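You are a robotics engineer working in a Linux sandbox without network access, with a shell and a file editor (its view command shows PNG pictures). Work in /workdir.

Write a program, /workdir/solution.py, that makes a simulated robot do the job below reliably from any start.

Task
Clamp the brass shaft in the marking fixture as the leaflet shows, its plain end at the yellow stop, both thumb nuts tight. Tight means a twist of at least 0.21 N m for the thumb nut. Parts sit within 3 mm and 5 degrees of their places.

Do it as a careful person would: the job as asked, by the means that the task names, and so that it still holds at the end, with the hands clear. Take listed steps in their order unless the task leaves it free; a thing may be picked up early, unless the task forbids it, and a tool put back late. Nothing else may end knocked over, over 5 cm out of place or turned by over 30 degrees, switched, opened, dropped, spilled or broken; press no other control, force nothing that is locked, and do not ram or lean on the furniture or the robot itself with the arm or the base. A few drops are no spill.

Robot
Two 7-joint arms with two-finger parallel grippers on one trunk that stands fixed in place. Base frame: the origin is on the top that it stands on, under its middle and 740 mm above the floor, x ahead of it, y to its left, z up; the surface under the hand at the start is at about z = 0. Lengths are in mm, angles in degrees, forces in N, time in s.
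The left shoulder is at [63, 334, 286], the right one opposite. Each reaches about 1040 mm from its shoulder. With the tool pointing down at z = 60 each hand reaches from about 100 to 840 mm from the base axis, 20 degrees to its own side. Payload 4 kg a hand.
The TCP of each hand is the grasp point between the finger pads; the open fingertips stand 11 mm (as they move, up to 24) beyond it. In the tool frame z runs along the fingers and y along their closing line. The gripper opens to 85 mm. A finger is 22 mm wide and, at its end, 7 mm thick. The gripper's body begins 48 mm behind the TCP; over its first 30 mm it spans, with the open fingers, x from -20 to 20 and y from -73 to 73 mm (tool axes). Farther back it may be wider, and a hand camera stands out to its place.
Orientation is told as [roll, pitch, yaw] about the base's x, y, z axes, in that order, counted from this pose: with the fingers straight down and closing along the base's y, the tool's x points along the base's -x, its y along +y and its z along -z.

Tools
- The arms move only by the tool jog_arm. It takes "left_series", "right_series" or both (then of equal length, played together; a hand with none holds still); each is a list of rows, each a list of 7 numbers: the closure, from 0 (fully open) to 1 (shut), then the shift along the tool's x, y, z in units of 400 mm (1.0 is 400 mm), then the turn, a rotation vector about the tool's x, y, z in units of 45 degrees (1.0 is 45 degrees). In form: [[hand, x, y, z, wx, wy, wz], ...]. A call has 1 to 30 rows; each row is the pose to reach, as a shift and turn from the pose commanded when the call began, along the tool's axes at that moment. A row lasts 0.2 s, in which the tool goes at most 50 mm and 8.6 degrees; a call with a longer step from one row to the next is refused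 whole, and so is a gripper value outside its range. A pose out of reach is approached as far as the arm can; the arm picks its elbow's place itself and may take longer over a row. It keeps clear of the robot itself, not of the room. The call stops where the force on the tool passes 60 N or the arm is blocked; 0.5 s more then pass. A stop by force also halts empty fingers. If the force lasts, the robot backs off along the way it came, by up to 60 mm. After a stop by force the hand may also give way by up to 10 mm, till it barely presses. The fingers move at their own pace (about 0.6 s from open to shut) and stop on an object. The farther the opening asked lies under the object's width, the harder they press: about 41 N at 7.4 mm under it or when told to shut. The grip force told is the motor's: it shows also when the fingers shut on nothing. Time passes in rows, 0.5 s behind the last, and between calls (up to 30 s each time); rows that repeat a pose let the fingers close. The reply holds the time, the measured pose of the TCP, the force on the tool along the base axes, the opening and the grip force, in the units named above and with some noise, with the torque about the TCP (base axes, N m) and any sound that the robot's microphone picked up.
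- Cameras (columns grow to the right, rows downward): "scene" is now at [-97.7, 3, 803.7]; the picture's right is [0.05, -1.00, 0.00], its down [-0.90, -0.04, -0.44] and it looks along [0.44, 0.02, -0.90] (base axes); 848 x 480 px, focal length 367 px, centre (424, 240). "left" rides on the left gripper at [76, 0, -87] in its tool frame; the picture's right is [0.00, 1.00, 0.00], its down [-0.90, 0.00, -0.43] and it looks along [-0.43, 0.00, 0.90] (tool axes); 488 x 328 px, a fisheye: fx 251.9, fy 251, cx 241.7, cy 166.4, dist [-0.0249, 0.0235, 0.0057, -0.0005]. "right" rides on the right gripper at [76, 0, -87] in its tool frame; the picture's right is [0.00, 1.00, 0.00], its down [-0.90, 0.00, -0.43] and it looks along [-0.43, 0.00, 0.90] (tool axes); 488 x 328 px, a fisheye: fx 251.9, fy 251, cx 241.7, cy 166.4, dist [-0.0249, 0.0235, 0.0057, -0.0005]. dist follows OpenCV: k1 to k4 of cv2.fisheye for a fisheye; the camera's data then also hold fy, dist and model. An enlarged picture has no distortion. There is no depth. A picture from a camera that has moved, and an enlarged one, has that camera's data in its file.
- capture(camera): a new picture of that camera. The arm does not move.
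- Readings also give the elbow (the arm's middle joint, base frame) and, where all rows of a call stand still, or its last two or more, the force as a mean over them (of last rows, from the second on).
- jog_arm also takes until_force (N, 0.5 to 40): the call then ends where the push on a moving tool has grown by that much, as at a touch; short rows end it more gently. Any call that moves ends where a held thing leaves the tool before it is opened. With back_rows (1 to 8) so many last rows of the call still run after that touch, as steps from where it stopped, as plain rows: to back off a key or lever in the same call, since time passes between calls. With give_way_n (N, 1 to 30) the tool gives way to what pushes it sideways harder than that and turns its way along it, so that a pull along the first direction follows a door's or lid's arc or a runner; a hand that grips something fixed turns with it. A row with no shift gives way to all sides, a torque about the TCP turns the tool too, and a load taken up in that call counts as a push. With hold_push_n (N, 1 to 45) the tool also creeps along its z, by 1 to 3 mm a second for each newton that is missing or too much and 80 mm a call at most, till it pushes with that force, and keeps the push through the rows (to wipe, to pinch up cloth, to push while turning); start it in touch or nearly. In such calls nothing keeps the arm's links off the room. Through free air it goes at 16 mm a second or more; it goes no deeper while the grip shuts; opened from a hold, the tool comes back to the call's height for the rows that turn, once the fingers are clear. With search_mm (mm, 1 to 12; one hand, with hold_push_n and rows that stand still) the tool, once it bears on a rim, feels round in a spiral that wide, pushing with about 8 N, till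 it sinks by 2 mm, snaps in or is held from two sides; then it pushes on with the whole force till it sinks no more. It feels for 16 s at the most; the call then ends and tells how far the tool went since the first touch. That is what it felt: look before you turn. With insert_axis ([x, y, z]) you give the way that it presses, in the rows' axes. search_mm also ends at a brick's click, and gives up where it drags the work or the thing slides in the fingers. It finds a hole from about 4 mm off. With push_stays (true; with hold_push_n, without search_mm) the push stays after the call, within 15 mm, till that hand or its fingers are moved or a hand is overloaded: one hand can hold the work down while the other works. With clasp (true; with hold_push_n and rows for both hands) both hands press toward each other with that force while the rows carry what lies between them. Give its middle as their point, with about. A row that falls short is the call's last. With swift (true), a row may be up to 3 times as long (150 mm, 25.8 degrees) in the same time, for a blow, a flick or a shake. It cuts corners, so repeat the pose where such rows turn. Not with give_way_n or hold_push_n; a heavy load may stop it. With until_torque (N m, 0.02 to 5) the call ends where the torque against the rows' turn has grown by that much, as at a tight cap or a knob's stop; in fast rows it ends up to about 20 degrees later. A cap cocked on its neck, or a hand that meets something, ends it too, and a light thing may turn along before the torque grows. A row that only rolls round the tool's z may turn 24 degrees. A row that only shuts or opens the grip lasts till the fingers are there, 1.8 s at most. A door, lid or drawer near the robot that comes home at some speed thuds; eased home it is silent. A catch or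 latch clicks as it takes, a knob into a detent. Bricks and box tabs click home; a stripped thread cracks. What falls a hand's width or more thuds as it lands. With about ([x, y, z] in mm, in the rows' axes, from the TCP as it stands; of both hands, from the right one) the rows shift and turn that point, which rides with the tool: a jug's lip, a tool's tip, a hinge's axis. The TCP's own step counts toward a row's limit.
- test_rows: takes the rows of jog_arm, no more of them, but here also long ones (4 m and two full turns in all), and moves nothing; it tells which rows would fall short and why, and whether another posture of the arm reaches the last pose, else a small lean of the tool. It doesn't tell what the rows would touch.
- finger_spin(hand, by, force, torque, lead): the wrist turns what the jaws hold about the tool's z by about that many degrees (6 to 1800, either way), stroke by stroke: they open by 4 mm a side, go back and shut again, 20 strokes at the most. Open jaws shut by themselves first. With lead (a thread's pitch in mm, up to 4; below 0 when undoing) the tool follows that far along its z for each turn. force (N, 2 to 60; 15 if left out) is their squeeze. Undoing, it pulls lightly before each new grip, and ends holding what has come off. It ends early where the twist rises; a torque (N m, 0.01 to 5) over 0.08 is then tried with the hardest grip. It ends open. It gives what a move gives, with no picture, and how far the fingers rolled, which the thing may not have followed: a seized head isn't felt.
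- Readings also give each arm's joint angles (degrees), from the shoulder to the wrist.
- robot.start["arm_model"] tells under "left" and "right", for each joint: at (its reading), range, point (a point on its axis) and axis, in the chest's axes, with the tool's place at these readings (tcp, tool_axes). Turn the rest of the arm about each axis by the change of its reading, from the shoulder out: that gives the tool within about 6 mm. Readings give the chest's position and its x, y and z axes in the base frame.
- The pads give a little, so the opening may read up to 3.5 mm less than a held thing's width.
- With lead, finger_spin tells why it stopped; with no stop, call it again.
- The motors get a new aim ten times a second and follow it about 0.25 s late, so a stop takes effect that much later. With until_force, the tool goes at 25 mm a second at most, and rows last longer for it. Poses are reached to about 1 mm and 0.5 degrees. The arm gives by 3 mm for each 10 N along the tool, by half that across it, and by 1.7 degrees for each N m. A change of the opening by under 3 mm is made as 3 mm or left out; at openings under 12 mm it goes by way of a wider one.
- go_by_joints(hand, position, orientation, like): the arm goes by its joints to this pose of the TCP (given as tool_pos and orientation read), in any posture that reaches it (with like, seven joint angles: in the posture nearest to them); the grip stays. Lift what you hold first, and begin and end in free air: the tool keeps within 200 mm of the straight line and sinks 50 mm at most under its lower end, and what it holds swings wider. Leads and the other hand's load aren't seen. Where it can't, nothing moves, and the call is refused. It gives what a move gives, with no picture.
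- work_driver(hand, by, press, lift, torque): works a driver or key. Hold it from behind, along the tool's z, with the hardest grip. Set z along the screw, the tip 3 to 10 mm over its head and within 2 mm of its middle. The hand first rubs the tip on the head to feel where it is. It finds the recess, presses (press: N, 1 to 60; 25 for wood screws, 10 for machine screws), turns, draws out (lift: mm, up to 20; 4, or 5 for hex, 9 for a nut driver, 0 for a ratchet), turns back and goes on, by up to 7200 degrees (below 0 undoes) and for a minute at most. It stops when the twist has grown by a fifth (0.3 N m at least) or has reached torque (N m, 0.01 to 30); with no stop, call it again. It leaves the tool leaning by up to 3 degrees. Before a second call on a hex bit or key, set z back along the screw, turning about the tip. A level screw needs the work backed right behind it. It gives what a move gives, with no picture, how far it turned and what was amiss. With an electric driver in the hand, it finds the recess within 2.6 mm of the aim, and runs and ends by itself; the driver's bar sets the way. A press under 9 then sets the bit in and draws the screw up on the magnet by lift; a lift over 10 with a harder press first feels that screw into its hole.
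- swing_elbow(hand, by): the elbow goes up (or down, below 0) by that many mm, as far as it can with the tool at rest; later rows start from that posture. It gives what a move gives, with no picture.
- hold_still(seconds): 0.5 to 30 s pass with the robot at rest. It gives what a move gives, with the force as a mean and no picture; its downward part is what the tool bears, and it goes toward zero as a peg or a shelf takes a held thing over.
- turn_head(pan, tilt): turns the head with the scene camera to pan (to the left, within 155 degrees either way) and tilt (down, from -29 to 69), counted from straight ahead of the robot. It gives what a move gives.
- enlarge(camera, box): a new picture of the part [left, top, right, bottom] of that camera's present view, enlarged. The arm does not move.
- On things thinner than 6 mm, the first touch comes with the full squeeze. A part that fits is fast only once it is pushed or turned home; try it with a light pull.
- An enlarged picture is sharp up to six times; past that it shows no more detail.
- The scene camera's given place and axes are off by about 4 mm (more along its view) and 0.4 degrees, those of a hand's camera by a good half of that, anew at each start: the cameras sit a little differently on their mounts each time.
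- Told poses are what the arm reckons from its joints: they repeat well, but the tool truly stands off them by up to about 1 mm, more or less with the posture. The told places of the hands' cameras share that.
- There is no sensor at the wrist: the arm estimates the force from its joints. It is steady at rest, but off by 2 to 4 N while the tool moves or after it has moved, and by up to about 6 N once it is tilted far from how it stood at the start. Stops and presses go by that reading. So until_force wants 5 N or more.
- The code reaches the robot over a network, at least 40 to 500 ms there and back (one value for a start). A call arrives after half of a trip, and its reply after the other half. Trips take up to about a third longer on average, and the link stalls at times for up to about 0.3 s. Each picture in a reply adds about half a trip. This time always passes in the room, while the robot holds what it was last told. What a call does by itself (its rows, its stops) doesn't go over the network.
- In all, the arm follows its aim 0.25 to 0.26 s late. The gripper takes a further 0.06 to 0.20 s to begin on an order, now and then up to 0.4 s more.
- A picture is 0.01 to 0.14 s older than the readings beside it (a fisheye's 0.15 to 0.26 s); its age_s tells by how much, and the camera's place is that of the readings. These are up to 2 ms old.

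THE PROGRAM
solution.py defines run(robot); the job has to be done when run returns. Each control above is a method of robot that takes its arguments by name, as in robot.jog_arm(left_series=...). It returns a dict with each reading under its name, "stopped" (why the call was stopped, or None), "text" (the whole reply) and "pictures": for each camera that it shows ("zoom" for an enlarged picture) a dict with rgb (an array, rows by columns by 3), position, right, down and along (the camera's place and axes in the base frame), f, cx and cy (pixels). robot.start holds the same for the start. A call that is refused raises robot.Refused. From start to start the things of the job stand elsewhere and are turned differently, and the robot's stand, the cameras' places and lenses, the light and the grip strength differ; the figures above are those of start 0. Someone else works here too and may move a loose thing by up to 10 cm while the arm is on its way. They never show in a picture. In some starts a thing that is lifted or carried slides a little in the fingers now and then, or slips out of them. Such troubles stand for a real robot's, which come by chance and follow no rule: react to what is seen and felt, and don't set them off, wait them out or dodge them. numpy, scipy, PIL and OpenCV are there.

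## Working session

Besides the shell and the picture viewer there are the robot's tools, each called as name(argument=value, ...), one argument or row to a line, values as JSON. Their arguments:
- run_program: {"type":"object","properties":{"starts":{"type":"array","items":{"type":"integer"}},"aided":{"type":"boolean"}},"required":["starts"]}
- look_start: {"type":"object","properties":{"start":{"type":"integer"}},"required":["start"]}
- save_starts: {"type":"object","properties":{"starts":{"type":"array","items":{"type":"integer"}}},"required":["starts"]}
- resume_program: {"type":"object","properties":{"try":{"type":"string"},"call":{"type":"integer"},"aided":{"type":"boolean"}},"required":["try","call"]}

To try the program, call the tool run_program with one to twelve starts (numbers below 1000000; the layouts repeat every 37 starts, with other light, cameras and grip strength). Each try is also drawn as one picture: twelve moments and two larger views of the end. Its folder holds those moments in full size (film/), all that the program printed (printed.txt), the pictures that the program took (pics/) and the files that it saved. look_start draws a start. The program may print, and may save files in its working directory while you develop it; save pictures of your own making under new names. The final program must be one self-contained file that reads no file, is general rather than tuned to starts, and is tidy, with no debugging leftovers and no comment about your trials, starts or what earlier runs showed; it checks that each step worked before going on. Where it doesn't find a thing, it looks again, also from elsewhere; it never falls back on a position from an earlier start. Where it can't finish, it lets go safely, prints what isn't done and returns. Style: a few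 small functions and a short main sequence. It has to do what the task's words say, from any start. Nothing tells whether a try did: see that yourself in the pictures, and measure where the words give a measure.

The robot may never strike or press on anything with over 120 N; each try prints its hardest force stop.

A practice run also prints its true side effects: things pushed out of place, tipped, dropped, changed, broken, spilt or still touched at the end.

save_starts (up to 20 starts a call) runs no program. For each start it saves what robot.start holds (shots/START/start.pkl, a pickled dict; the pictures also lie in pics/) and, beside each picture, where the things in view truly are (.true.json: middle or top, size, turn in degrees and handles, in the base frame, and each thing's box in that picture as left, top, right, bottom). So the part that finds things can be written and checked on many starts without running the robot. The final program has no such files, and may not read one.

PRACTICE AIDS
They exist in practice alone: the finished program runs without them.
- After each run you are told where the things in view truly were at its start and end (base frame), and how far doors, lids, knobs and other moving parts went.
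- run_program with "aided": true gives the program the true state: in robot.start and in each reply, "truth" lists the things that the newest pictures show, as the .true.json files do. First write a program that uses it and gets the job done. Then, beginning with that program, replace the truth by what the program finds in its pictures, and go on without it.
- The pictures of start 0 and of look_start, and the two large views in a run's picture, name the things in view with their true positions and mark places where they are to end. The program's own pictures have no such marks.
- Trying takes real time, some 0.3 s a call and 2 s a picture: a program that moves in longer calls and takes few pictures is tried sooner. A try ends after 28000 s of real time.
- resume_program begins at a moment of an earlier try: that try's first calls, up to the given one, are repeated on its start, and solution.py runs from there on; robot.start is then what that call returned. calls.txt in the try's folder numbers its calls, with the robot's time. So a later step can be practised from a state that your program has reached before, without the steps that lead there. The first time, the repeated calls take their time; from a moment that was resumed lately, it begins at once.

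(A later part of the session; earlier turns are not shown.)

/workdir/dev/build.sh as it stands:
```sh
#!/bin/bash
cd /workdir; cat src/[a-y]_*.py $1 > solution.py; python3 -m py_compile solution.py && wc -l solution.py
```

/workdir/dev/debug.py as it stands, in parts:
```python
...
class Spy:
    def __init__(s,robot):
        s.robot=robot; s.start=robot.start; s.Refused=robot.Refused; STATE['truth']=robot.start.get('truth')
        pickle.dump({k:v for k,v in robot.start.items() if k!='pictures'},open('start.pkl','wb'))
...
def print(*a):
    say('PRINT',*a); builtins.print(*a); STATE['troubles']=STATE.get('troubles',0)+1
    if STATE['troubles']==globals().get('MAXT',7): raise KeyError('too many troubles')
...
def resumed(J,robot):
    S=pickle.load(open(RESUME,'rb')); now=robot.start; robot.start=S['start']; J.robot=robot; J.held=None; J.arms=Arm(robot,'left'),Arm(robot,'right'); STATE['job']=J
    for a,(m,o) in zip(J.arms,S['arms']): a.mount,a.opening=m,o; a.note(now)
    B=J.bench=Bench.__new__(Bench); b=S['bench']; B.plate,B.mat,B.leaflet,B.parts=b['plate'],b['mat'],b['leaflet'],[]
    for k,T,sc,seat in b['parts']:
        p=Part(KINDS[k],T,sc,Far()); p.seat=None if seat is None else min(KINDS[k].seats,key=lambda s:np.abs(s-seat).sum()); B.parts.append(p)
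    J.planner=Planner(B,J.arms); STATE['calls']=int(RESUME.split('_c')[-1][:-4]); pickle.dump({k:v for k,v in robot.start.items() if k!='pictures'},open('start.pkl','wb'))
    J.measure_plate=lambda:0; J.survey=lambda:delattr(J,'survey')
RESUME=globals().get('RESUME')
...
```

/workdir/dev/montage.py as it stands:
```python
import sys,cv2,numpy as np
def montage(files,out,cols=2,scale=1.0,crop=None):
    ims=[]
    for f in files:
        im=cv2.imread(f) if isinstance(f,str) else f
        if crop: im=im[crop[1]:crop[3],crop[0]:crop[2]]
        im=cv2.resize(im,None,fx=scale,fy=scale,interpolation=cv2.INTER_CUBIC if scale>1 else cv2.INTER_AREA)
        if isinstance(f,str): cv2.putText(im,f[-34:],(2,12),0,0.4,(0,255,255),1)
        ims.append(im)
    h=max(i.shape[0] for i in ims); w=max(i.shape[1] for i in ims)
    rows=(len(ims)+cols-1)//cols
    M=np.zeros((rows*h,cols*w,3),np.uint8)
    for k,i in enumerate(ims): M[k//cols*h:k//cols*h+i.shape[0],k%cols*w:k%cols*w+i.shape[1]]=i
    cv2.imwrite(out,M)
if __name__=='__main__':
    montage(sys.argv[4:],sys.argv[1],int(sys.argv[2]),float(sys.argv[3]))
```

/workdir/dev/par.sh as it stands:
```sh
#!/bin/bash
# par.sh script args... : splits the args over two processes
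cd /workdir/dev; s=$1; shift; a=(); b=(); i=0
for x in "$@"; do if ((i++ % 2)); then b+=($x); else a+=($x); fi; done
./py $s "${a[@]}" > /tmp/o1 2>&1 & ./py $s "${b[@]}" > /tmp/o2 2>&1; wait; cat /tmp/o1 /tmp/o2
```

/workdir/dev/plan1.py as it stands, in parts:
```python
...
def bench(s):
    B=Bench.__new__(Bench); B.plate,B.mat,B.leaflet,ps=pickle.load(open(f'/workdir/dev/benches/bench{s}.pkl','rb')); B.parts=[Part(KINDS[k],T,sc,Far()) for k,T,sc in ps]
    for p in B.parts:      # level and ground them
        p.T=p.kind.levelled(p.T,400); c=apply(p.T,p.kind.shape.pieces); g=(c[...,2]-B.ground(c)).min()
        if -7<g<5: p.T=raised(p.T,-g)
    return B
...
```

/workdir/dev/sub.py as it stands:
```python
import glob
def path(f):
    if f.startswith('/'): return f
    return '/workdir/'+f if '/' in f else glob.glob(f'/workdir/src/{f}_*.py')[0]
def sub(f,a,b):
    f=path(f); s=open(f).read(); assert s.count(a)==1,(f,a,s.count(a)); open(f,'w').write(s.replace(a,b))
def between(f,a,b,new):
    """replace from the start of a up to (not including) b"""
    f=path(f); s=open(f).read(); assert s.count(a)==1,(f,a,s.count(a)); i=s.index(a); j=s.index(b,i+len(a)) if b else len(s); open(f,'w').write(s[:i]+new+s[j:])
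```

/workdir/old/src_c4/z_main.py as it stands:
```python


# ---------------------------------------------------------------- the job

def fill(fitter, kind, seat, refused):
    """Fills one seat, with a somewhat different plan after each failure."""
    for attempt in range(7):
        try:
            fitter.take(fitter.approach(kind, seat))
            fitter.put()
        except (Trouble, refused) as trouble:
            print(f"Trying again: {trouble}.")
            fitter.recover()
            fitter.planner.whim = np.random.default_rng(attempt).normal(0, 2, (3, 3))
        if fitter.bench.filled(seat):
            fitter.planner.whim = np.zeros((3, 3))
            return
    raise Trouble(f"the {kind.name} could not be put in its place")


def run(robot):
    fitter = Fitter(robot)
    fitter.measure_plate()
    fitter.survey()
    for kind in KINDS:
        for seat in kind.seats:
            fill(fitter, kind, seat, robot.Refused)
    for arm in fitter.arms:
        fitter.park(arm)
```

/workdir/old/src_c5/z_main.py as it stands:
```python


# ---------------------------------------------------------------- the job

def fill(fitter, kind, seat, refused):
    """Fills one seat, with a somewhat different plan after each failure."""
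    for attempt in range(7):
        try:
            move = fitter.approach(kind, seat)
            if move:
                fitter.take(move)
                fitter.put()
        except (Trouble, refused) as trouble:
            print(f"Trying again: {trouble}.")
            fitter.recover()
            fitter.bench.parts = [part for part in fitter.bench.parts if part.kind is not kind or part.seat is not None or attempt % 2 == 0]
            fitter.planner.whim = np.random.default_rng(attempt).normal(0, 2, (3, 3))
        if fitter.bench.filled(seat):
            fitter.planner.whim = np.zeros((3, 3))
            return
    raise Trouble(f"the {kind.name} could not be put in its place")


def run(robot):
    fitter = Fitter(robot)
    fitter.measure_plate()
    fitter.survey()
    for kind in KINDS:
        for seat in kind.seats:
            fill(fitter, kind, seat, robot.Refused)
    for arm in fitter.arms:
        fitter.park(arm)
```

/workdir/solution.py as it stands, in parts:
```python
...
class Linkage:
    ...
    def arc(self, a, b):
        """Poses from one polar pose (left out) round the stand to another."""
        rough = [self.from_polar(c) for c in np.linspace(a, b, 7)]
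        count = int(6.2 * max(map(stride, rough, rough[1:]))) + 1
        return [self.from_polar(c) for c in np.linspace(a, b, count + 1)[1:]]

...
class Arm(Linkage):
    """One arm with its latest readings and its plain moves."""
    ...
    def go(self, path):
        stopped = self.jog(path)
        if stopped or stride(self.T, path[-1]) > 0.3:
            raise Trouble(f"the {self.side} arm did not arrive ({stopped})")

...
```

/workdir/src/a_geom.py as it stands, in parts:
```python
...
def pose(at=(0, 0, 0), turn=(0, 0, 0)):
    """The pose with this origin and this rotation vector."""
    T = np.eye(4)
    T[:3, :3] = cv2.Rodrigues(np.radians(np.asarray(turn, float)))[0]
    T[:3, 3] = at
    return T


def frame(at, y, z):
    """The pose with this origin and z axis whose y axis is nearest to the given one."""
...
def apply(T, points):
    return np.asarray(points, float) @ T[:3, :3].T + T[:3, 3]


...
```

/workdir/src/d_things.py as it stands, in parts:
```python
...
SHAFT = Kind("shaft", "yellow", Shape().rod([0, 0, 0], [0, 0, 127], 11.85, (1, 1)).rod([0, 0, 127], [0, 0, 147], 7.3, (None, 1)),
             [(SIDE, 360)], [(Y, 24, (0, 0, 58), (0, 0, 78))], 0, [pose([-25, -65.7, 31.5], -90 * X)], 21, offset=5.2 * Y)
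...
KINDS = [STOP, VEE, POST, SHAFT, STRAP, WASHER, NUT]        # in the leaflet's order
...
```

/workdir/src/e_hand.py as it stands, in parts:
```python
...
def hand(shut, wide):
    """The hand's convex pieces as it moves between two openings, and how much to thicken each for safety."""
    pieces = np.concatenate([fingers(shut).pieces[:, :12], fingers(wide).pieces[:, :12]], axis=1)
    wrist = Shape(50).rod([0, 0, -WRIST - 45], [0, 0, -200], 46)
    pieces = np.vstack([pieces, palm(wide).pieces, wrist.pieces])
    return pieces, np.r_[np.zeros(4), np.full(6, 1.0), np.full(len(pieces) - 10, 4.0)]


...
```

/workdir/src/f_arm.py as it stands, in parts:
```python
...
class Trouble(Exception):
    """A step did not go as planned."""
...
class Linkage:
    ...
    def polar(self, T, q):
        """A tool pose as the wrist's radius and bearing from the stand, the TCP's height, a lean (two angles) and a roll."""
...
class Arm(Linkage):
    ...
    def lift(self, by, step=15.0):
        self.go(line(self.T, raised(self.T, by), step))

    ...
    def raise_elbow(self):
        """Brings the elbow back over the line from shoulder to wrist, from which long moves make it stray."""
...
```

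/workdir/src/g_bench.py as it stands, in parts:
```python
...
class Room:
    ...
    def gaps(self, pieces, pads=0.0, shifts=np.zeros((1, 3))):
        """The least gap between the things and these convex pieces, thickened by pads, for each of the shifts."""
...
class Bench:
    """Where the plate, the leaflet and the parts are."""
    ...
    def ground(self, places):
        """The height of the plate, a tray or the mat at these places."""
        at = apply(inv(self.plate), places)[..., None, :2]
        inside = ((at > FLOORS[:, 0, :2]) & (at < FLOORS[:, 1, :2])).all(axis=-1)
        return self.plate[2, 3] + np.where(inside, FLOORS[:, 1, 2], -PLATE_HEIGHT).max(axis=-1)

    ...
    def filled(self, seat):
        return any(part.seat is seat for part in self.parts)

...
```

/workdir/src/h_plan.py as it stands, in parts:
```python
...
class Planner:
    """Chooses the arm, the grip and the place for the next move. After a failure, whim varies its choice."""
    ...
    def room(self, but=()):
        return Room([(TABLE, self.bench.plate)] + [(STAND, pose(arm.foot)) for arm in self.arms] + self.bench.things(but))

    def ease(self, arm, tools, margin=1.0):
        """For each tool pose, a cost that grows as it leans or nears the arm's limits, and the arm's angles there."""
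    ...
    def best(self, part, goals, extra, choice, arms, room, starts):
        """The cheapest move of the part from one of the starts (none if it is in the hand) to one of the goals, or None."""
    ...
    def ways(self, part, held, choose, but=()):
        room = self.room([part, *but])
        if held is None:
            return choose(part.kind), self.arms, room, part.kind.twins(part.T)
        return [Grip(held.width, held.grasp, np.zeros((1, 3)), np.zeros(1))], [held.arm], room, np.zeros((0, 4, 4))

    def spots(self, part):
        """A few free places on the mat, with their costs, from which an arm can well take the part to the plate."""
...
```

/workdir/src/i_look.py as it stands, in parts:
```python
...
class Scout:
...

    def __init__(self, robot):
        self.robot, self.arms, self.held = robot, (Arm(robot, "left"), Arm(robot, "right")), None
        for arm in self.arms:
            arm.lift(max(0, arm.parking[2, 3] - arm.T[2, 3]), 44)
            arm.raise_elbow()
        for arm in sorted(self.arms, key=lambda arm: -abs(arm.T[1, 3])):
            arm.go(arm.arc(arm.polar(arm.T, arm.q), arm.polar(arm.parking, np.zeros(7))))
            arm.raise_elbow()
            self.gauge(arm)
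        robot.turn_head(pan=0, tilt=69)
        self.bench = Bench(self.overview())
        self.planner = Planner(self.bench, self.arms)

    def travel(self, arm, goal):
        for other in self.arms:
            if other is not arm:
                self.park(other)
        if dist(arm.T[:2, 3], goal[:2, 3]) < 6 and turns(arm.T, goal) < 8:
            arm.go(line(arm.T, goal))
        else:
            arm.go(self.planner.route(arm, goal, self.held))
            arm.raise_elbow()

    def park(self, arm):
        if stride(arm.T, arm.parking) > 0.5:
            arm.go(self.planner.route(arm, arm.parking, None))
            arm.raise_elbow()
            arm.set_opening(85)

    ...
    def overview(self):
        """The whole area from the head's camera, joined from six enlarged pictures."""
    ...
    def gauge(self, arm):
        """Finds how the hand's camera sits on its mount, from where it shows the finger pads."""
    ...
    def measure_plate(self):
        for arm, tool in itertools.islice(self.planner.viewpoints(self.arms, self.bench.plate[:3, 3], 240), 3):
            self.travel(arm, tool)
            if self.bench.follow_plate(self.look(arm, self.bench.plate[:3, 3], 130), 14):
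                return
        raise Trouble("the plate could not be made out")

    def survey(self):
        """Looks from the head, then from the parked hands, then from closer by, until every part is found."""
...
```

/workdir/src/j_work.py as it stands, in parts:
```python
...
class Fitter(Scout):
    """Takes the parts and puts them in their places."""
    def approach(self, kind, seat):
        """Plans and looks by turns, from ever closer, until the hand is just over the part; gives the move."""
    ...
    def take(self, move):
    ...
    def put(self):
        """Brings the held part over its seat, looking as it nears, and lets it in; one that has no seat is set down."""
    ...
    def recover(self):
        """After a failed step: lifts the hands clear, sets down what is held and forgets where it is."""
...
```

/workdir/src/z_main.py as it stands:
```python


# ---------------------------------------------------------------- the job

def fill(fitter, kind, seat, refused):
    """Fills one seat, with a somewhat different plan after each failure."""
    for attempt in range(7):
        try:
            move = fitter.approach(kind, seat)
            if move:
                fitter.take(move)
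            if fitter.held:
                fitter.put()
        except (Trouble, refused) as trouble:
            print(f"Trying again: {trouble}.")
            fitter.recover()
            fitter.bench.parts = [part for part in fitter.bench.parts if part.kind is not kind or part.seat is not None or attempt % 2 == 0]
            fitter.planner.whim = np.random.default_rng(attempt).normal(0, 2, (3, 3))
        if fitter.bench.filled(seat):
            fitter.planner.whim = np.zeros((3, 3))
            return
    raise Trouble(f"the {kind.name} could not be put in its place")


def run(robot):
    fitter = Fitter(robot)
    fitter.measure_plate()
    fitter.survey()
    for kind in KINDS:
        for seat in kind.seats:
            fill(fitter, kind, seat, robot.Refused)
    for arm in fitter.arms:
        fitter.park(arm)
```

```bash
cd /workdir && dev/py - <<'E'
from sub import *
between('h',"        options = [(pose(spot + Z * self.bench.ground(spot)","    def ways(","""        options = [(pose(spot + Z * self.bench.ground(spot), Z * a) @ T, cost + far)
                   for spot, far in self.spots(part) for T, cost in rests for a in range(0, 360, 30)]
        if not options:
            return None
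        goals, costs = map(np.array, zip(*options))
        lying = (np.abs(goals[:, 2, 2]) < 0.5) & (kind is not SHAFT)
        costs[lying] += self.righting(part, goals[lying])
        return self.best(part, goals, costs, *self.ways(part, held, grips))

    def righting(self, part, poses):
        \"\"\"For each pose in which the part lies, how hard it then is to take with the hand leaning half way to its top.\"\"\"
        room, (pieces, pads) = self.room([part]), hand(40, 56)
        tools = np.array([frame(apply(T, part.kind.shape.middle) + 30 * (Z + T[:3, 2]), side * np.cross(Z, T[:3, 2]), -Z - 1.3 * T[:3, 2])
                          for T in poses for side in (1, -1)]).reshape(-1, 4, 4)
        costs = np.min([self.ease(arm, tools)[0] for arm in self.arms], axis=0)
        costs[[room.gaps(apply(T, pieces), pads)[0] < 5 for T in tools]] = np.inf
        return np.minimum(costs.reshape(-1, 2).min(axis=1, initial=9) - 2, 3)

""")
E
time dev/par.sh plan1.py 9 13 20 23 24 27 16 21
```

```text
9 block:r40 c8.0 L15/15 | strap:l22 c5.4 L30/30 | washer:r22 c5.1 L15/15 | nut>T90-90:r27 c8.6 L23/23 | nut>T90-90:l27 c7.4 L0/0 | nut>T90-0:l27 c5.4 L38/53
20 stop>T90-90:r40 c9.5 L0/0 | stop>T90-0:r40 c6.9 L45/45 | block:r40 c7.9 L15/15
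24 stop>T90-90:l40 c9.2 L0/0 | stop:r40 c7.2 L30/60 | block:r40 c7.9 L15/15 | washer:l22 c5.4 L15/15 | nut>T0-0:r27 c4.2 L30/30 | nut>T90-90:r27 c8.5 L22/23 | nut>T90-90:l27 c7.6 L8/8 | nut>T90-0:l27 c5.6 L45/45 | nut>T0-0:l27 c3.7 L23/23
16 stop:r20 c7.7 L37/38 | block:r40 c8.0 L15/15 | post>T90-90:l18 c8.6 L0/0 | post:l18 c6.9 L53/38 | strap:r22 c7.5 L30/30 | nut>T0-0:r27 c4.2 L30/30
13 block:l40 c8.0 L15/15 | shaft:r24 c5.8 L15/21 | washer:r22 c5.1 L15/15 | nut>T0-0:r27 c3.5 L23/23 | nut>T90-90:r27 c8.5 L7/8 | nut>T90-0:l27 c5.7 L45/45
23 stop>T90-90:r40 c8.9 L0/0 | stop:r40 c7.1 L53/38 | block:l40 c8.2 L15/15 | nut>T0-0:r27 c3.2 L15/15 | nut>T90-90:r27 c9.3 L0/0 | nut>T90-0:l27 c5.6 L45/45
27 stop>T90-90:r40 c10.4 L0/0 | stop:r40 c5.9 L45/45 | block:r40 c8.4 L15/15 | post:l18 c3.5 L30/30 | nut>T90-0:r27 c6.0 L52/38
21 block:l40 c8.2 L15/15 | post>T90-90:r18 c9.1 L0/0 | post:r18 c6.3 L45/45 | !!strapstrap(385.4 -236.4 7.5 T0 s0.76) | !!thumb nutnut(402.1 -213.8 7.5 T0 s0.69)
real	0m26.982s
user	0m52.239s
sys	0m0.264s
```

```bash
cd /workdir && dev/py - <<'E'
from sub import *
between('i',"    def __init__(self, robot):\n        self.robot, self.arms, self.held","    def travel(",'''    def __init__(self, robot):
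        self.robot, self.arms = robot, (Arm(robot, "left"), Arm(robot, "right"))
        self.held = self.bench = self.planner = None

    def get_ready(self):
        for arm in self.arms:
            arm.lift(max(0, arm.parking[2, 3] - arm.T[2, 3]), 44)
            arm.raise_elbow()
        for arm in sorted(self.arms, key=lambda arm: -abs(arm.T[1, 3])):
            arm.go(arm.arc(arm.polar(arm.T, arm.q), arm.polar(arm.parking, np.zeros(7))))
            arm.raise_elbow()
            self.gauge(arm)
        self.robot.turn_head(pan=0, tilt=69)
        self.bench = Bench(self.overview())
        self.planner = Planner(self.bench, self.arms)
        self.measure_plate()
        self.survey()

''')
open('/workdir/src/z_main.py','w').write('''# ---------------------------------------------------------------- the job

def fill(fitter, kind, seat):
    """Fills one seat, with a somewhat different plan after each failure."""
    for attempt in range(14):
        try:
            move = fitter.approach(kind, seat)
            if move:
                fitter.take(move)
            if fitter.held:
                fitter.put()
            fitter.planner.whim = np.zeros((3, 3))
        except (Trouble, fitter.robot.Refused) as trouble:
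            print(f"Trying again: {trouble}.")
            fitter.recover()
            fitter.bench.parts = [part for part in fitter.bench.parts if part.kind is not kind or part.seat is not None or attempt % 2 == 0]
            fitter.planner.whim = np.random.default_rng(attempt).normal(0, 2, (3, 3))
        if fitter.bench.filled(seat):
            return
    raise Trouble(f"the {kind.name} could not be put in its place")


def run(robot):
    fitter, to_do = Fitter(robot), [(kind, seat) for kind in KINDS for seat in kind.seats]
    try:
        fitter.get_ready()
        while to_do:
            fill(fitter, *to_do[0])
            to_do.pop(0)
        print("The shaft is clamped and both thumb nuts are tight.")
    except (Trouble, robot.Refused) as trouble:
        print(f"Stopped, as {trouble}. Not fitted: {', '.join(kind.name for kind, _ in to_do)}.")
    for arm in fitter.arms if fitter.planner else ():
        with contextlib.suppress(Trouble, robot.Refused):
            fitter.park(arm)
''')
sub('dev/debug.py',"""    J.measure_plate=lambda:0; J.survey=lambda:delattr(J,'survey')""","""    J.get_ready=lambda:0""")
E
dev/build.sh "src/z_main.py dev/debug.py"; (setsid nohup top -b -d 120 -n 12 -w 150 > /tmp/top.log 2>&1 &)
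```

```text
1596 solution.py
```

run_program(
  starts=[2,3,5,9],
  aided=true,
)

```text
start 2: the program ran to its end; ended at 1577 s after 633 calls; force stops 0; side effects: none; picture: runs/025_start2/film.png
truly, at the start (base frame, mm): end stop middle [41.0, 196.0, 26.0], turned 163.0 degrees; turned brass shaft middle [275.0, -213.0, 23.0], turned -90.0 degrees; vee block middle [96.0, 223.0, 21.0], turned -25.0 degrees; heel post middle [116.0, 79.0, 27.0], turned 117.0 degrees; clamp strap middle [347.0, -156.0, 8.0], turned 25.0 degrees; thick washer middle [233.0, -140.0, 9.0], turned -102.0 degrees; vee block middle [393.0, 20.0, 21.0], turned -150.0 degrees; heel post middle [418.0, 319.0, 27.0], turned -126.0 degrees; clamp strap middle [141.0, 1.0, 8.0], turned 21.0 degrees; thick washer middle [227.0, -239.0, 9.0], turned -73.0 degrees; thumb nut middle [116.0, -195.0, 8.0], turned 82.0 degrees; thumb nut middle [141.0, -307.0, 8.0], turned -171.0 degrees; leaflet middle [561.0, 96.0, 133.0], turned -92.0 degrees
truly, at the end (base frame, mm): end stop middle [230.0, -31.0, 33.0], turned 90.0 degrees; turned brass shaft middle [230.0, 52.0, 49.0], turned -90.0 degrees; vee block middle [230.0, 95.0, 28.0], turned -90.0 degrees; heel post middle [293.0, 95.0, 34.0], turned 176.0 degrees; clamp strap middle [262.0, -5.0, 68.0], turned -90.0 degrees; thick washer middle [259.0, -5.0, 78.0], turned -100.0 degrees; vee block middle [230.0, -5.0, 28.0], turned 90.0 degrees; heel post middle [293.0, -5.0, 34.0], turned -157.0 degrees; clamp strap middle [262.0, 95.0, 68.0], turned -90.0 degrees; thick washer middle [260.0, 95.0, 78.0], turned -75.0 degrees; thumb nut middle [259.0, -5.0, 88.0], turned 43.0 degrees; thumb nut middle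 [141.0, -307.0, 8.0], turned -171.0 degrees
Trying again: the left arm found no clear path.
Trying again: no way was found to bring the thumb nut to its place.
Trying again: the left arm found no clear path.
Trying again: the left arm found no clear path.
Trying again: the left arm found no clear path.
Trying again: the left arm found no clear path.
Trying again: the left arm found no clear path.
CRASH : {trouble}.")
    ~~~~~^^^^^^^^^^^^^^^^^^^^^^^^^^^^^
  File "solution.py", line 1573, in print
    if STATE['troubles']==globals().get('MAXT',7): raise KeyError('too many troubles')
                                                   ^^^^^^^^^^^^^^^^^^^^^^^^^^^^^^^^^^^
KeyError: 'too many troubles'

start 3: the program ran to its end; ended at 1132 s after 469 calls; force stops 0; side effects: none; picture: runs/025_start3/film.png
truly, at the start (base frame, mm): end stop middle [174.0, 177.0, 10.0], turned -45.0 degrees; turned brass shaft middle [275.0, -213.0, 23.0], turned -90.0 degrees; vee block middle [87.0, 190.0, 21.0], turned -32.0 degrees; heel post middle [137.0, 226.0, 27.0], turned 2.0 degrees; clamp strap middle [106.0, -111.0, 8.0], turned 22.0 degrees; thick washer middle [213.0, -149.0, 9.0], turned -91.0 degrees; vee block middle [404.0, 3.0, 21.0], turned -97.0 degrees; heel post middle [88.0, 410.0, 27.0], turned 162.0 degrees; clamp strap middle [420.0, -242.0, 8.0], turned 33.0 degrees; thick washer middle [229.0, -218.0, 9.0], turned -99.0 degrees; thumb nut middle [130.0, -201.0, 8.0], turned -15.0 degrees; thumb nut middle [144.0, -288.0, 8.0], turned -135.0 degrees; leaflet middle [539.0, 103.0, 133.0], turned -90.0 degrees
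truly, at the end (base frame, mm): end stop middle [230.0, -30.0, 33.0], turned 90.0 degrees; turned brass shaft middle [275.0, -213.0, 23.0], turned -90.0 degrees; vee block middle [230.0, 95.0, 28.0], turned -90.0 degrees; heel post middle [135.0, 226.0, 27.0], turned 2.0 degrees; clamp strap middle [106.0, -111.0, 8.0], turned 22.0 degrees; thick washer middle [213.0, -149.0, 9.0], turned -91.0 degrees; vee block middle [230.0, -5.0, 28.0], turned -90.0 degrees; heel post middle [293.0, -5.0, 34.0], turned 162.0 degrees; clamp strap middle [420.0, -242.0, 8.0], turned 33.0 degrees; thick washer middle [229.0, -218.0, 9.0], turned -99.0 degrees; thumb nut middle [130.0, -201.0, 8.0], turned -15.0 degrees; thumb nut middle [144.0, -288.0, 8.0], turned -135.0 degrees; leaflet middle [539.0, 103.0, 133.0], turned -90.0 degrees
Trying again: the heel post could not be made out.
Trying again: the heel post could not be made out.
Trying again: the right arm found no clear path.
Trying again: the right arm found no clear path.
Trying again: the right arm found no clear path.
Trying again: the right arm found no clear path.
Trying again: the right arm found no clear path.
CRASH : {trouble}.")
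    ~~~~~^^^^^^^^^^^^^^^^^^^^^^^^^^^^^
  File "solution.py", line 1573, in print
    if STATE['troubles']==globals().get('MAXT',7): raise KeyError('too many troubles')
                                                   ^^^^^^^^^^^^^^^^^^^^^^^^^^^^^^^^^^^
KeyError: 'too many troubles'

start 5: the program ran to its end; ended at 1325 s after 639 calls; force stops 0; side effects: turned shaft is still touched; picture: runs/025_start5/film.png
truly, at the start (base frame, mm): end stop middle [204.0, 79.0, 26.0], turned 146.0 degrees; turned brass shaft middle [275.0, -313.0, 23.0], turned -90.0 degrees; vee block middle [140.0, 37.0, 21.0], turned 52.0 degrees; heel post middle [160.0, 139.0, 9.0], turned 93.0 degrees; clamp strap middle [108.0, -487.0, 8.0], turned 4.0 degrees; thick washer middle [207.0, -255.0, 9.0], turned -88.0 degrees; vee block middle [356.0, 40.0, 21.0], turned 167.0 degrees; heel post middle [347.0, 336.0, 27.0], turned -135.0 degrees; clamp strap middle [383.0, -358.0, 8.0], turned 158.0 degrees; thick washer middle [222.0, -331.0, 9.0], turned -100.0 degrees; thumb nut middle [141.0, -344.0, 8.0], turned 31.0 degrees; thumb nut middle [213.0, -441.0, 8.0], turned -16.0 degrees; leaflet middle [510.0, -63.0, 133.0], turned -85.0 degrees
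truly, at the end (base frame, mm): end stop middle [224.0, -139.0, 38.0], turned -90.0 degrees; turned brass shaft middle [230.0, -42.0, 74.0], turned -90.0 degrees; vee block middle [230.0, -105.0, 28.0], turned 90.0 degrees; heel post middle [293.0, -5.0, 34.0], turned -144.0 degrees; thick washer middle [207.0, -255.0, 9.0], turned -88.0 degrees; vee block middle [230.0, -5.0, 28.0], turned -90.0 degrees; heel post middle [293.0, -105.0, 34.0], turned -165.0 degrees; clamp strap middle [383.0, -358.0, 8.0], turned 158.0 degrees; thick washer middle [222.0, -331.0, 9.0], turned -100.0 degrees; thumb nut middle [141.0, -344.0, 8.0], turned 31.0 degrees; thumb nut middle [213.0, -441.0, 8.0], turned -16.0 degrees; leaflet middle [510.0, -63.0, 133.0], turned -85.0 degrees
Trying again: the left arm did not arrive (stopped in row 4 (left hand): the held thing left the tool; the commanded pose is now the measured one).
Trying again: the fingers met something on their way to the end stop.
Trying again: the fingers met something on their way to the end stop.
Trying again: the left arm did not arrive (stopped in row 4 (left hand): the held thing left the tool; the commanded pose is now the measured one).
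Trying again: the shaft did not go down to its place.
Trying again: the shaft did not go down to its place.
Trying again: the shaft did not go down to its place.
CRASH : {trouble}.")
    ~~~~~^^^^^^^^^^^^^^^^^^^^^^^^^^^^^
  File "solution.py", line 1573, in print
    if STATE['troubles']==globals().get('MAXT',7): raise KeyError('too many troubles')
                                                   ^^^^^^^^^^^^^^^^^^^^^^^^^^^^^^^^^^^
KeyError: 'too many troubles'

start 9: the program ran to its end; ended at 1981 s after 834 calls; force stops 0; side effects: none; picture: runs/025_start9/film.png
truly, at the start (base frame, mm): end stop middle [219.0, -124.0, 26.0], turned 129.0 degrees; turned brass shaft middle [325.0, -463.0, 23.0], turned -90.0 degrees; vee block middle [199.0, 116.0, 21.0], turned 130.0 degrees; heel post middle [378.0, -187.0, 27.0], turned 102.0 degrees; clamp strap middle [132.0, -257.0, 8.0], turned 174.0 degrees; thick washer middle [255.0, -381.0, 18.0], turned -90.0 degrees; vee block middle [443.0, -352.0, 21.0], turned -92.0 degrees; heel post middle [432.0, -260.0, 27.0], turned -3.0 degrees; clamp strap middle [397.0, -606.0, 8.0], turned 42.0 degrees; thick washer middle [261.0, -450.0, 13.0], turned -79.0 degrees; thumb nut middle [208.0, -518.0, 14.0], turned -90.0 degrees; thumb nut middle [211.0, -573.0, 8.0], turned -166.0 degrees; leaflet middle [582.0, -104.0, 133.0], turned -89.0 degrees
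truly, at the end (base frame, mm): end stop middle [280.0, -281.0, 33.0], turned 90.0 degrees; turned brass shaft middle [280.0, -198.0, 49.0], turned -90.0 degrees; vee block middle [280.0, -155.0, 28.0], turned 90.0 degrees; heel post middle [343.0, -155.0, 34.0], turned 101.0 degrees; clamp strap middle [311.0, -256.0, 68.0], turned -90.0 degrees; thick washer middle [309.0, -155.0, 78.0], turned -74.0 degrees; vee block middle [280.0, -255.0, 28.0], turned 90.0 degrees; heel post middle [342.0, -255.0, 34.0], turned -3.0 degrees; clamp strap middle [312.0, -155.0, 68.0], turned -90.0 degrees; thick washer middle [309.0, -255.0, 78.0], turned -75.0 degrees; thumb nut middle [309.0, -155.0, 88.0], turned -5.0 degrees; thumb nut middle [309.0, -255.0, 88.0], turned 149.0 degrees
Trying again: the heel post could not be made out.
Trying again: the right arm did not arrive (stopped in row 4 (right hand): the held thing left the tool; the commanded pose is now the measured one).
Trying again: the right arm found no clear path.
The shaft is clamped and both thumb nuts are tight.
```

```bash
cd /workdir; grep -E '^top|^%Cpu|python' /tmp/top.log | cut -c1-110 | sed -n '9,22p'; tail -qn1 runs/025_*/log.txt; dev/lg 025_start5 'FILL end' 44 175 | grep -vE 'go_by|grip|took'
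```

```text
[1576s c633] end real 1921
[1132s c469] end real 1276
[1324s c639] end real 1706
[1981s c834] end real 2676
c39 FILL end stop
c39 plan stop(204.5 77.0 26.3 T0 s0.93) seat left w40 c3.0 L7/8 TRUE[-0.5 2. -0.3]T0
c43 v004_spot block(138.4 36.7 21.3 T0 s0.91) stop(202.7 78.9 26.3 T0 s0.87) post(159.3 138.3 9.9 T90 s0.68)
c43 plan stop(202.7 78.9 26.3 T0 s0.87) seat left w40 c1.8 L7/8 TRUE[ 1.3 0.1 -0.3]T0
c46 v005_spot stop(202.7 78.6 26.5 T0 s0.90) post(159.6 138.1 9.9 T90 s0.72)
c46 plan stop(202.7 78.6 26.5 T0 s0.90) seat left w40 c1.8 L8/8 TRUE[ 1.3 0.4 -0.5]T0
c50 touch left -0.1 moved [ 0.5 -0.2 -6.6] dF [ 2.9 0.5 -1.1]
c52 jog_arm stopped: stopped in row 4 (left hand): the held thing left the tool; the commanded pose is now the measured one | [204.3, 77.3, 90.9] [162.0, -558.1, 329.5]
c52 PRINT Trying again: the left arm did not arrive (stopped in row 4 (left hand): the held thing left the tool; the commanded pose is now the measured one).
c66 v006_spot stop(241.0 72.0 10.5 T91 s0.71)
c68 v007_spot 
c70 v008_spot strap(104.0 -484.0 1.0 T7 s0.75)
c70 plan post(159.6 138.1 9.9 T90 s0.72) ASIDE left w18 c7.2 L52/38 TRUE[ 0.4 0.9 -0.9]T90
c76 v009_spot stop(248.2 70.6 12.1 T95 s0.73) post(158.7 139.8 9.9 T90 s0.67)
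c76 plan stop(248.2 70.6 12.1 T95 s0.73) ASIDE right w40 c8.3 L43/53 TRUE[-9.2 2.4 0.9]T92
c87 v010_spot stop(247.3 69.2 13.8 T96 s0.69)
c87 plan stop(247.3 69.2 13.8 T96 s0.69) ASIDE right w40 c7.2 L44/53 TRUE[-8.3 3.8 -0.8]T92
c90 v011_spot stop(247.1 69.8 14.3 T96 s0.72)
c90 plan stop(247.1 69.8 14.3 T96 s0.72) ASIDE right w40 c6.9 L44/53 TRUE[-8.1 3.2 -1.3]T92
c93 touch left 2.4 moved [-0.7 1.3 -4. ] dF [0.1 0.6 5.5]
c97 v012_hold slip (-3.2 0.7 1.6 | -0.5 5.2 1.4) a0.68 w40.8 stop(249.3 66.1 58.3 T91 s0.72) ASIDE right w40 c6.9 L49/47 TRUE[-7.3 2.9 -1.3]T90
c100 v013_hold slip (0.2 0 0.4 | -0.2 0.1 0.3) a0.72 w40.5 stop(440.6 259.7 56.9 T0 s0.72) ASIDE right w40 c6.9 L49/47 TRUE[-3.6 3.3 6.1]T88
c102 touch left -0.4 moved [ 0.1 0.6 -18.1] dF [ 0.4 0.5 -0.2]
c106 v014_spot stop(436.0 264.4 14.2 T0 s0.90)
c106 confirm stop(436.2 263.5 17.8 T0 s0.69) loose (5.0 -1.2 -8.5 | 0 0 -11.4) TRUE[-4.2 6.5 2.2]T90
c106 plan stop(436.0 264.4 14.2 T0 s0.90) seat left w40 c2.6 L8/8 TRUE[-4. 5.6 5.8]T90
c114 v015_spot stop(435.6 265.6 15.8 T0 s0.90) post(346.3 336.5 27.8 T0 s0.89)
c114 plan stop(435.6 265.6 15.8 T0 s0.90) seat left w40 c1.5 L7/8 TRUE[-3.6 4.4 4.2]T90
c117 v016_spot stop(436.2 265.8 16.3 T0 s0.86)
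c117 plan stop(436.2 265.8 16.3 T0 s0.86) seat left w40 c1.5 L7/8 TRUE[-4.2 4.2 3.7]T90
c121 touch left 20.4 moved [ -0.5 0.7 -18.6] dF [-0.4 1. -1.4]
c121 PRINT Trying again: the fingers met something on their way to the end stop.
c125 plan stop(436.2 265.8 16.3 T0 s0.86) seat left w40 c2.2 L7/8 TRUE[-2.2 1.2 3.7]T90
c128 v017_spot post(346.5 336.3 27.8 T0 s0.87) stop(438.0 263.4 15.5 T0 s0.87)
c128 plan stop(438.0 263.4 15.5 T0 s0.87) seat left w40 c2.2 L7/8 TRUE[-4. 3.6 4.5]T90
c131 v018_spot stop(438.2 263.6 16.3 T0 s0.87)
c131 plan stop(438.2 263.6 16.3 T0 s0.87) seat left w40 c2.2 L7/8 TRUE[-4.2 3.4 3.7]T90
c136 touch left 22.1 moved [ -0.4 1.2 -16.9] dF [ 1. -0.3 2.1]
c136 PRINT Trying again: the fingers met something on their way to the end stop.
```

```bash
cd /workdir && head -12 /tmp/top.log | cut -c1-100; grep -E '^%Cpu' /tmp/top.log | cut -c1-50 | tr '\n' ';'; r=runs/025_start5; python3 dev/montage.py /tmp/m.png 3 0.9 $r/v009_spot.jpg $r/v011_spot.jpg $r/v012_hold.jpg $r/v013_hold.jpg $r/v014_spot.jpg $r/v016_spot.jpg; dev/lg 025_start5 '^c136' 32 150 | grep -vE 'go_by|grip|took'
```

```text
bash: line 239: setsid: command not found
c136 touch left 22.1 moved [ -0.4 1.2 -16.9] dF [ 1. -0.3 2.1]
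c136 PRINT Trying again: the fingers met something on their way to the end stop.
c149 v019_spot strap(384.1 -359.4 8.5 T0 s0.97) washer(222.9 -332.6 9.5 T0 s0.95) washer(206.1 -254.9 14.2 T27 s0.94) nut(142.2 -345.3 8.5 T0 s0.94) b
c151 v020_spot 
c153 v021_spot 
c153 plan stop(434.4 260.1 23.4 T2 s0.79) seat left w20 c5.8 L24/23 TRUE[ 0.6 6.9 -3.4]T90
c157 v022_spot stop(437.9 264.3 16.3 T0 s0.87)
c157 plan stop(437.9 264.3 16.3 T0 s0.87) seat left w20 c4.8 L22/23 TRUE[-2.9 2.7 3.7]T90
c160 v023_spot stop(438.3 264.0 16.0 T0 s0.88)
c160 plan stop(438.3 264.0 16.0 T0 s0.88) seat left w20 c4.7 L22/23 TRUE[-3.3 3. 4. ]T90
c165 touch left 1.1 moved [ 0.4 0.5 -36.7] dF [-1. 0.9 -2. ]
c166 touch left -0.2 moved [-0.2 -0.2 -7.3] dF [ 0.7 -0.8 0.8]
c170 v024_hold slip (-0.2 0.6 -0.3 | 0.3 0 0.2) a0.71 w20.1 stop(438.1 263.6 61.1 T0 s0.88) seat left w20 c2.3 L23/23 TRUE[-4.1 3.4 3.9]T90
c175 v025_hold slip (0 0.6 0 | 0.1 -0.1 0) a0.65 w20.1 plate (-2.1 2.8 0.3 | 0 0 -0.1) stop(229.9 -130.7 78.8 T0 s0.88) seat left w20 c0.9 L22/22 TRUE
c178 v026_hold slip (0.2 -0.2 0 | 0.1 0 -0.4) a0.67 w20.1 plate (0.0 -0.1 0 | 0 0 0) stop(228.9 -129.5 48.5 T0 s0.88) seat left w20 c0.9 L23/23 TRUE[-
c183 touch left 1.8 moved [ 0.2 -0.6 -14. ] dF [ 2.3 -0.9 2.6]
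c187 v027_spot stop(228.4 -129.4 34.7 T0 s0.86)
c187 confirm stop(229.2 -130.0 33.1 T0 s0.86) loose (0.7 -0.7 -1.5 | 0 0 -0.2) TRUE[-5.2 -1. 4.9]T90
c187 FILL vee block
c187 plan block(138.4 36.7 21.3 T0 s0.91) seat right w40 c7.9 L15/15 TRUE[ 1.6 0.3 -0.3]T0
c196 v028_spot block(140.0 34.4 21.7 T0 s0.91) post(150.6 135.8 10.3 T90 s0.59) lack ['heel post']
c196 plan block(140.0 34.4 21.7 T0 s0.91) seat right w40 c7.0 L15/15 TRUE[-0. 2.6 -0.7]T0
c199 v029_spot block(140.1 35.1 21.7 T0 s0.90) lack ['heel post']
c199 plan block(140.1 35.1 21.7 T0 s0.90) seat right w40 c7.0 L15/15 TRUE[-0.1 1.9 -0.7]T0
c205 touch left 0.8 moved [ 0.4 0.4 -4.7] dF [ 0.1 0.9 -0.8]
c209 v030_hold slip (-0.5 1.0 0.2 | -0.2 0.1 0.8) a0.75 w39.9 block(141.0 33.5 66.2 T0 s0.90) seat right w40 c2.4 L15/15 TRUE[-0. 2.5 -1.2]T0
c213 v031_hold slip (-0.5 0.5 0.5 | 0.1 0 0.1) a0.79 w39.9 plate (2.8 -1.6 0.1 | 0 0 0.1) block(228.2 -105.5 73.3 T0 s0.90) seat right w40 c0.9 L15/15
c216 v032_hold slip (-0.3 0.1 0 | 0.1 -0.1 0) a0.74 w39.9 plate (-0.1 0.1 -0.1 | 0 0 0) block(231.4 -106.2 43.7 T0 s0.90) seat right w40 c0.9 L15/15 T
```

View /tmp/m.png

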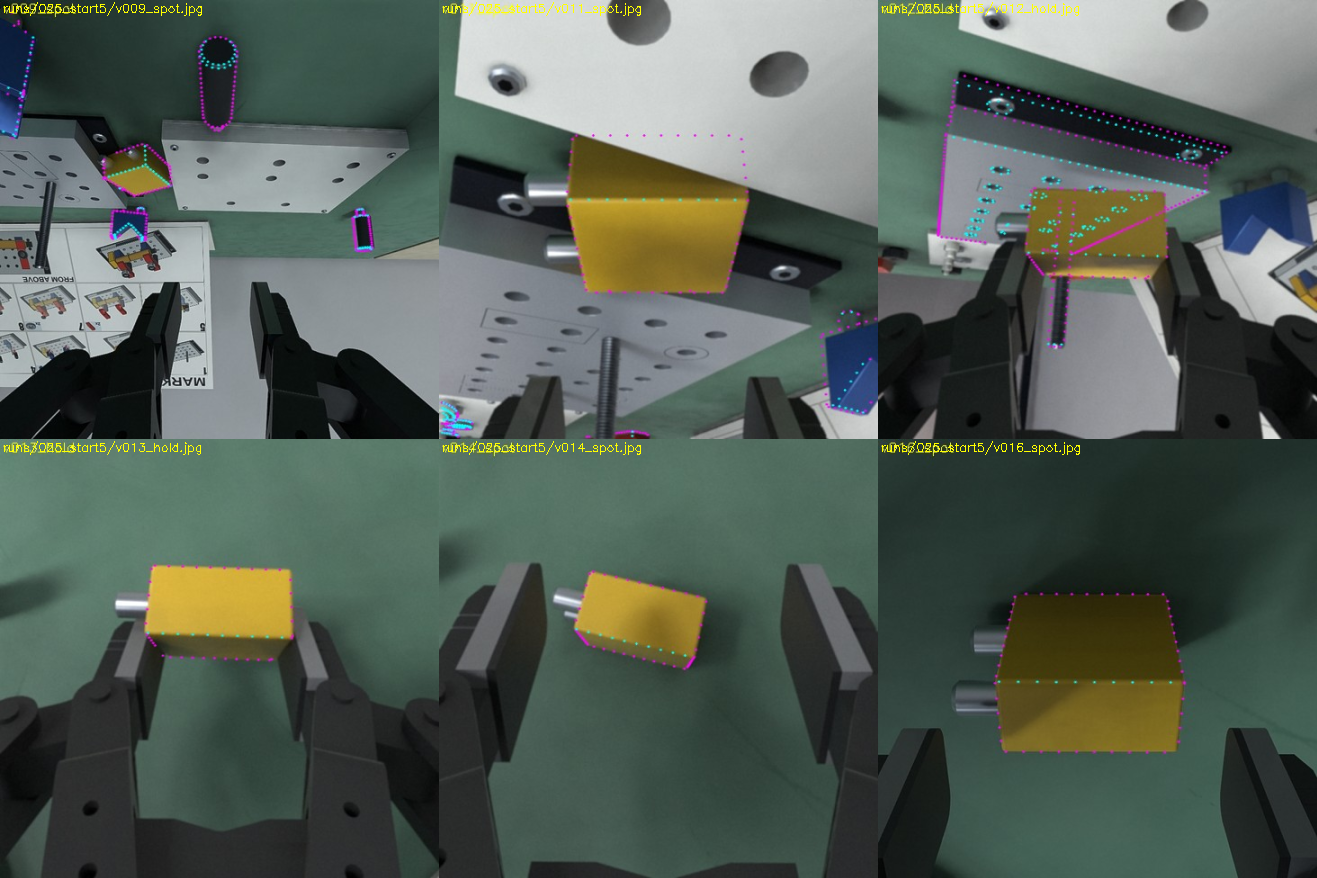

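```bash
cd /workdir && dev/lg 025_start3 'FILL heel' 70 150 | grep -vE 'go_by|grip|took|touch' | tail -44 | head -36; echo; dev/lg 025_start2 'FILL thumb' 200 150 | grep -vE 'go_by|grip|took|touch' | head -48
```

```text
c215 v035_spot lack ['heel post']
c215 plan post(87.2 410.5 27.5 T0 s0.81) seat left w18 c4.1 L37/38 TRUE[ 0.8 -0.5 -0.5]T0
c222 v036_spot post(136.2 226.1 27.5 T0 s0.84) post(87.2 410.2 27.5 T0 s0.84)
c222 plan post(136.2 226.1 27.5 T0 s0.84) seat right w18 c2.5 L8/8 TRUE[ 0.8 -0.1 -0.5]T0
c229 v037_spot lack ['heel post']
c229 PRINT Trying again: the heel post could not be made out.
c233 plan post(87.2 410.2 27.5 T0 s0.84) seat left w18 c4.9 L37/38 TRUE[ 0.8 -0.2 -0.5]T0
c240 v038_spot post(86.8 409.6 27.5 T0 s0.84) post(135.7 225.1 27.5 T0 s0.67)
c240 plan post(86.8 409.6 27.5 T0 s0.84) seat left w18 c3.8 L37/38 TRUE[ 1.2 0.4 -0.5]T0
c243 v039_spot post(87.1 410.5 28.4 T0 s0.60)
c243 plan post(87.1 410.5 28.4 T0 s0.60) seat left w18 c3.8 L38/38 TRUE[ 0.9 -0.5 -1.4]T0
c253 v040_hold slip (-0.1 0.1 0.1 | 0.1 0 -0.1) a0.87 w18.0 post(87.7 410.3 73.5 T0 s0.60) seat left w18 c2.0 L38/38 TRUE[ 0.3 -0.3 -1.5]T0
c257 v041_hold slip (0.2 0 0.2 | 0 0 0) a0.88 w18.0 plate (1.7 0.2 0.4 | 0 0 -0.1) post(289.1 -5.7 78.8 T0 s0.60) seat left w18 c2.0 L38/38 TRUE[-0.1 
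c260 v042_hold slip (0 -0.2 0.3 | 0.1 -0.1 -0.2) a0.91 w18.0 plate (0.2 0.2 0.1 | 0 0 -0.1) post(293.0 -4.7 50.0 T0 s0.60) seat left w18 c2.0 L37/37 T
c269 v043_spot strap(418.8 -239.0 8.9 T0 s0.90) post(292.6 -4.7 36.2 T0 s0.88) shaft(273.0 -226.0 19.1 T90 s0.60) lack ['washer']
c269 confirm post(293.0 -5.9 34.8 T0 s0.88) loose (1.3 0.4 -1.2 | 0 0 90.1) TRUE[ 0. 0.9 -0.8]T0
c269 FILL heel post
c269 plan post(135.7 225.1 27.5 T0 s0.67) seat right w18 c2.5 L8/8 TRUE[ 1.3 0.9 -0.5]T0
c278 v044_spot washer(110.7 225.5 3.9 T0 s0.52) lack ['heel post', 'washer']
c288 v045_spot washer(224.2 -215.8 14.3 T25 s0.97) washer(208.1 -147.2 14.2 T25 s0.86) post(132.0 225.4 28.2 T0 s0.82)
c290 v046_spot 
c292 v047_spot 
c292 plan post(132.0 225.4 28.2 T0 s0.82) seat right w18 c2.5 L7/8 TRUE[ 5. 0.6 -1.2]T0
c297 v048_spot post(134.6 226.0 28.2 T0 s0.56) lack ['heel post']
c297 plan post(134.6 226.0 28.2 T0 s0.56) seat right w18 c1.4 L7/8 TRUE[ 2.4 0. -1.2]T0
c300 v049_spot lack ['heel post']
c310 v050_spot post(132.0 225.3 28.2 T0 s0.83)
c312 v051_spot 
c314 v052_spot 
c314 plan post(132.0 225.3 28.2 T0 s0.83) seat right w18 c2.5 L7/8 TRUE[ 5. 0.7 -1.2]T0
c319 v053_spot lack ['heel post']
c329 v054_spot post(132.0 225.4 28.2 T0 s0.82)
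c331 v055_spot 
c333 v056_spot 
c333 plan post(132.0 225.4 28.2 T0 s0.82) seat right w18 c2.5 L7/8 TRUE[ 5. 0.6 -1.2]T0
c339 v057_spot post(134.6 225.9 28.2 T0 s0.48) lack ['heel post']

c388 FILL thumb nut
c388 plan nut(118.0 -195.4 9.3 T0 s0.86) seat left w27 c1.9 L0/0 TRUE[-2. 0.4 -1.3]T0
c392 v068_spot nut(143.5 -304.3 8.7 T0 s0.80) nut(116.8 -194.4 8.8 T0 s0.79)
c392 plan nut(116.8 -194.4 8.8 T0 s0.79) seat left w27 c1.2 L0/0 TRUE[-0.8 -0.6 -0.8]T0
c395 v069_spot nut(117.5 -194.4 8.9 T0 s0.89)
c395 plan nut(117.5 -194.4 8.9 T0 s0.89) seat left w27 c1.1 L0/0 TRUE[-1.5 -0.6 -0.9]T0
c405 v070_hold slip (0.9 0.2 -0.6 | -0.1 0.1 0) a0.89 w27.6 nut(118.3 -194.4 54.2 T0 s0.89) seat left w27 c0.5 L0/0 TRUE[-2.3 -0.6 -2.2]T0
c408 v071_hold slip (0.4 -0.1 -0.3 | 0 0 0) a0.84 w27.6 plate (-0.1 -0.1 0 | 0 0 0.1) nut(260.6 -4.8 138.3 T0 s0.89) seat left w27 c0.5 L0/0 TRUE[-2.6
c411 v072_hold slip (-0.2 -0.5 0.3 | 0 -0.1 -0.1) a0.85 w27.6 plate (0.1 0.1 -0.1 | 0 0 0) nut(260.3 -4.4 107.5 T0 s0.89) seat left w27 c0.5 L0/0 TRUE
c413 finger_spin stopped: None | fingers rolled: 1000.0 strokes: 6 [259.0, -4.5, 113.7] [162.2, -558.7, 330.3]
c414 finger_spin stopped: None | fingers rolled: 900.0 strokes: 6 [259.2, -4.7, 109.8] [162.2, -558.7, 330.3]
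c415 finger_spin stopped: the twist at the wrist rose to the torque asked for | fingers rolled: 270.0 strokes: 4 [260.2, -4.3, 108.8] [162.2, -558.7, 
c419 v073_spot lack ['thumb nut']
c419 confirm nut(260.5 -6.5 90.2 T0 s0.00) SEATED TRUE[-1.5 1.5 -2.2]T0
c419 FILL thumb nut
c419 plan nut(143.5 -304.3 8.7 T0 s0.80) ASIDE left w27 c3.7 L15/15 TRUE[-2.5 -2.7 -0.7]T180
c419 PRINT Trying again: the left arm found no clear path.
c423 plan nut(143.5 -304.3 8.7 T0 s0.80) ASIDE right w27 c5.3 L37/38 TRUE[-2.5 -2.7 -0.7]T180
c431 v074_spot nut(144.7 -302.7 8.6 T0 s0.76) lack ['thumb nut']
c431 plan nut(144.7 -302.7 8.6 T0 s0.76) ASIDE right w27 c4.2 L37/38 TRUE[-3.7 -4.3 -0.6]T180
c434 v075_spot nut(142.9 -303.9 8.8 T180 s0.78) lack ['thumb nut']
c434 PRINT Trying again: no way was found to bring the thumb nut to its place.
c447 v076_spot nut(142.0 -307.1 8.7 T0 s0.94) lack ['thumb nut']
c449 v077_spot lack ['thumb nut']
c451 v078_spot lack ['thumb nut']
c455 v079_spot lack ['thumb nut']
c462 v080_spot lack ['thumb nut']
c467 v081_spot lack ['thumb nut']
c470 v082_spot lack ['thumb nut']
c474 v083_spot lack ['thumb nut']
c477 v084_spot lack ['thumb nut']
c480 v085_spot lack ['thumb nut']
c485 v086_spot lack ['thumb nut']
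c488 v087_spot lack ['thumb nut']
c491 v088_spot lack ['thumb nut']
c494 v089_spot lack ['thumb nut']
c498 v090_spot lack ['thumb nut']
c498 plan nut(142.0 -307.1 8.7 T0 s0.94) ASIDE left w27 c4.2 L23/23 TRUE[-1. 0.1 -0.7]T180
c500 PRINT Trying again: the left arm found no clear path.
c504 plan nut(142.0 -307.1 8.7 T0 s0.94) ASIDE left w27 c4.5 L15/15 TRUE[-1. 0.1 -0.7]T180
c504 PRINT Trying again: the left arm found no clear path.
c515 v091_spot nut(140.3 -303.6 8.4 T0 s0.94) lack ['thumb nut']
c517 v092_spot lack ['thumb nut']
c519 v093_spot lack ['thumb nut']
c523 v094_spot lack ['thumb nut']
c530 v095_spot lack ['thumb nut']
c534 v096_spot lack ['thumb nut']
c537 v097_spot lack ['thumb nut']
```

```bash
cd /workdir && r=runs/025_start3; python3 dev/montage.py /tmp/m.png 3 0.85 $r/v036_spot.jpg $r/v037_spot.jpg $r/v044_spot.jpg $r/v048_spot.jpg $r/v049_spot.jpg $r/v053_spot.jpg; dev/lg 025_start3 '^c339' 60 150 | grep -E 'PRINT|plan' | head -12
```

```text
c339 plan post(134.6 225.9 28.2 T0 s0.48) seat right w18 c1.4 L7/8 TRUE[ 2.4 0.1 -1.2]T0
c357 plan post(132.0 225.4 28.2 T0 s0.82) seat right w18 c2.5 L7/8 TRUE[ 5. 0.6 -1.2]T0
c363 plan post(134.6 225.9 28.2 T0 s0.45) seat right w18 c1.4 L7/8 TRUE[ 2.4 0.1 -1.2]T0
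c381 plan post(132.0 225.4 28.2 T0 s0.83) seat right w18 c2.5 L7/8 TRUE[ 5. 0.6 -1.2]T0
c387 plan post(134.5 225.9 28.2 T0 s0.48) seat right w18 c1.4 L7/8 TRUE[ 2.5 0.1 -1.2]T0
c404 plan post(132.0 225.4 28.2 T0 s0.83) seat right w18 c2.5 L7/8 TRUE[ 5. 0.6 -1.2]T0
c409 plan post(134.6 226.2 28.2 T0 s0.41) seat right w18 c1.4 L7/8 TRUE[ 2.4 -0.2 -1.2]T0
c412 PRINT Trying again: the heel post could not be made out.
c430 plan post(132.0 225.3 28.2 T0 s0.82) seat right w18 c5.0 L15/15 TRUE[ 5. 0.7 -1.2]T0
c436 plan post(134.4 225.3 28.2 T0 s0.84) seat right w18 c3.9 L15/15 TRUE[ 2.6 0.7 -1.2]T0
c439 plan post(134.6 225.6 28.2 T0 s0.86) seat right w18 c3.8 L15/15 TRUE[ 2.4 0.4 -1.2]T0
c449 PRINT Trying again: the right arm found no clear path.
```

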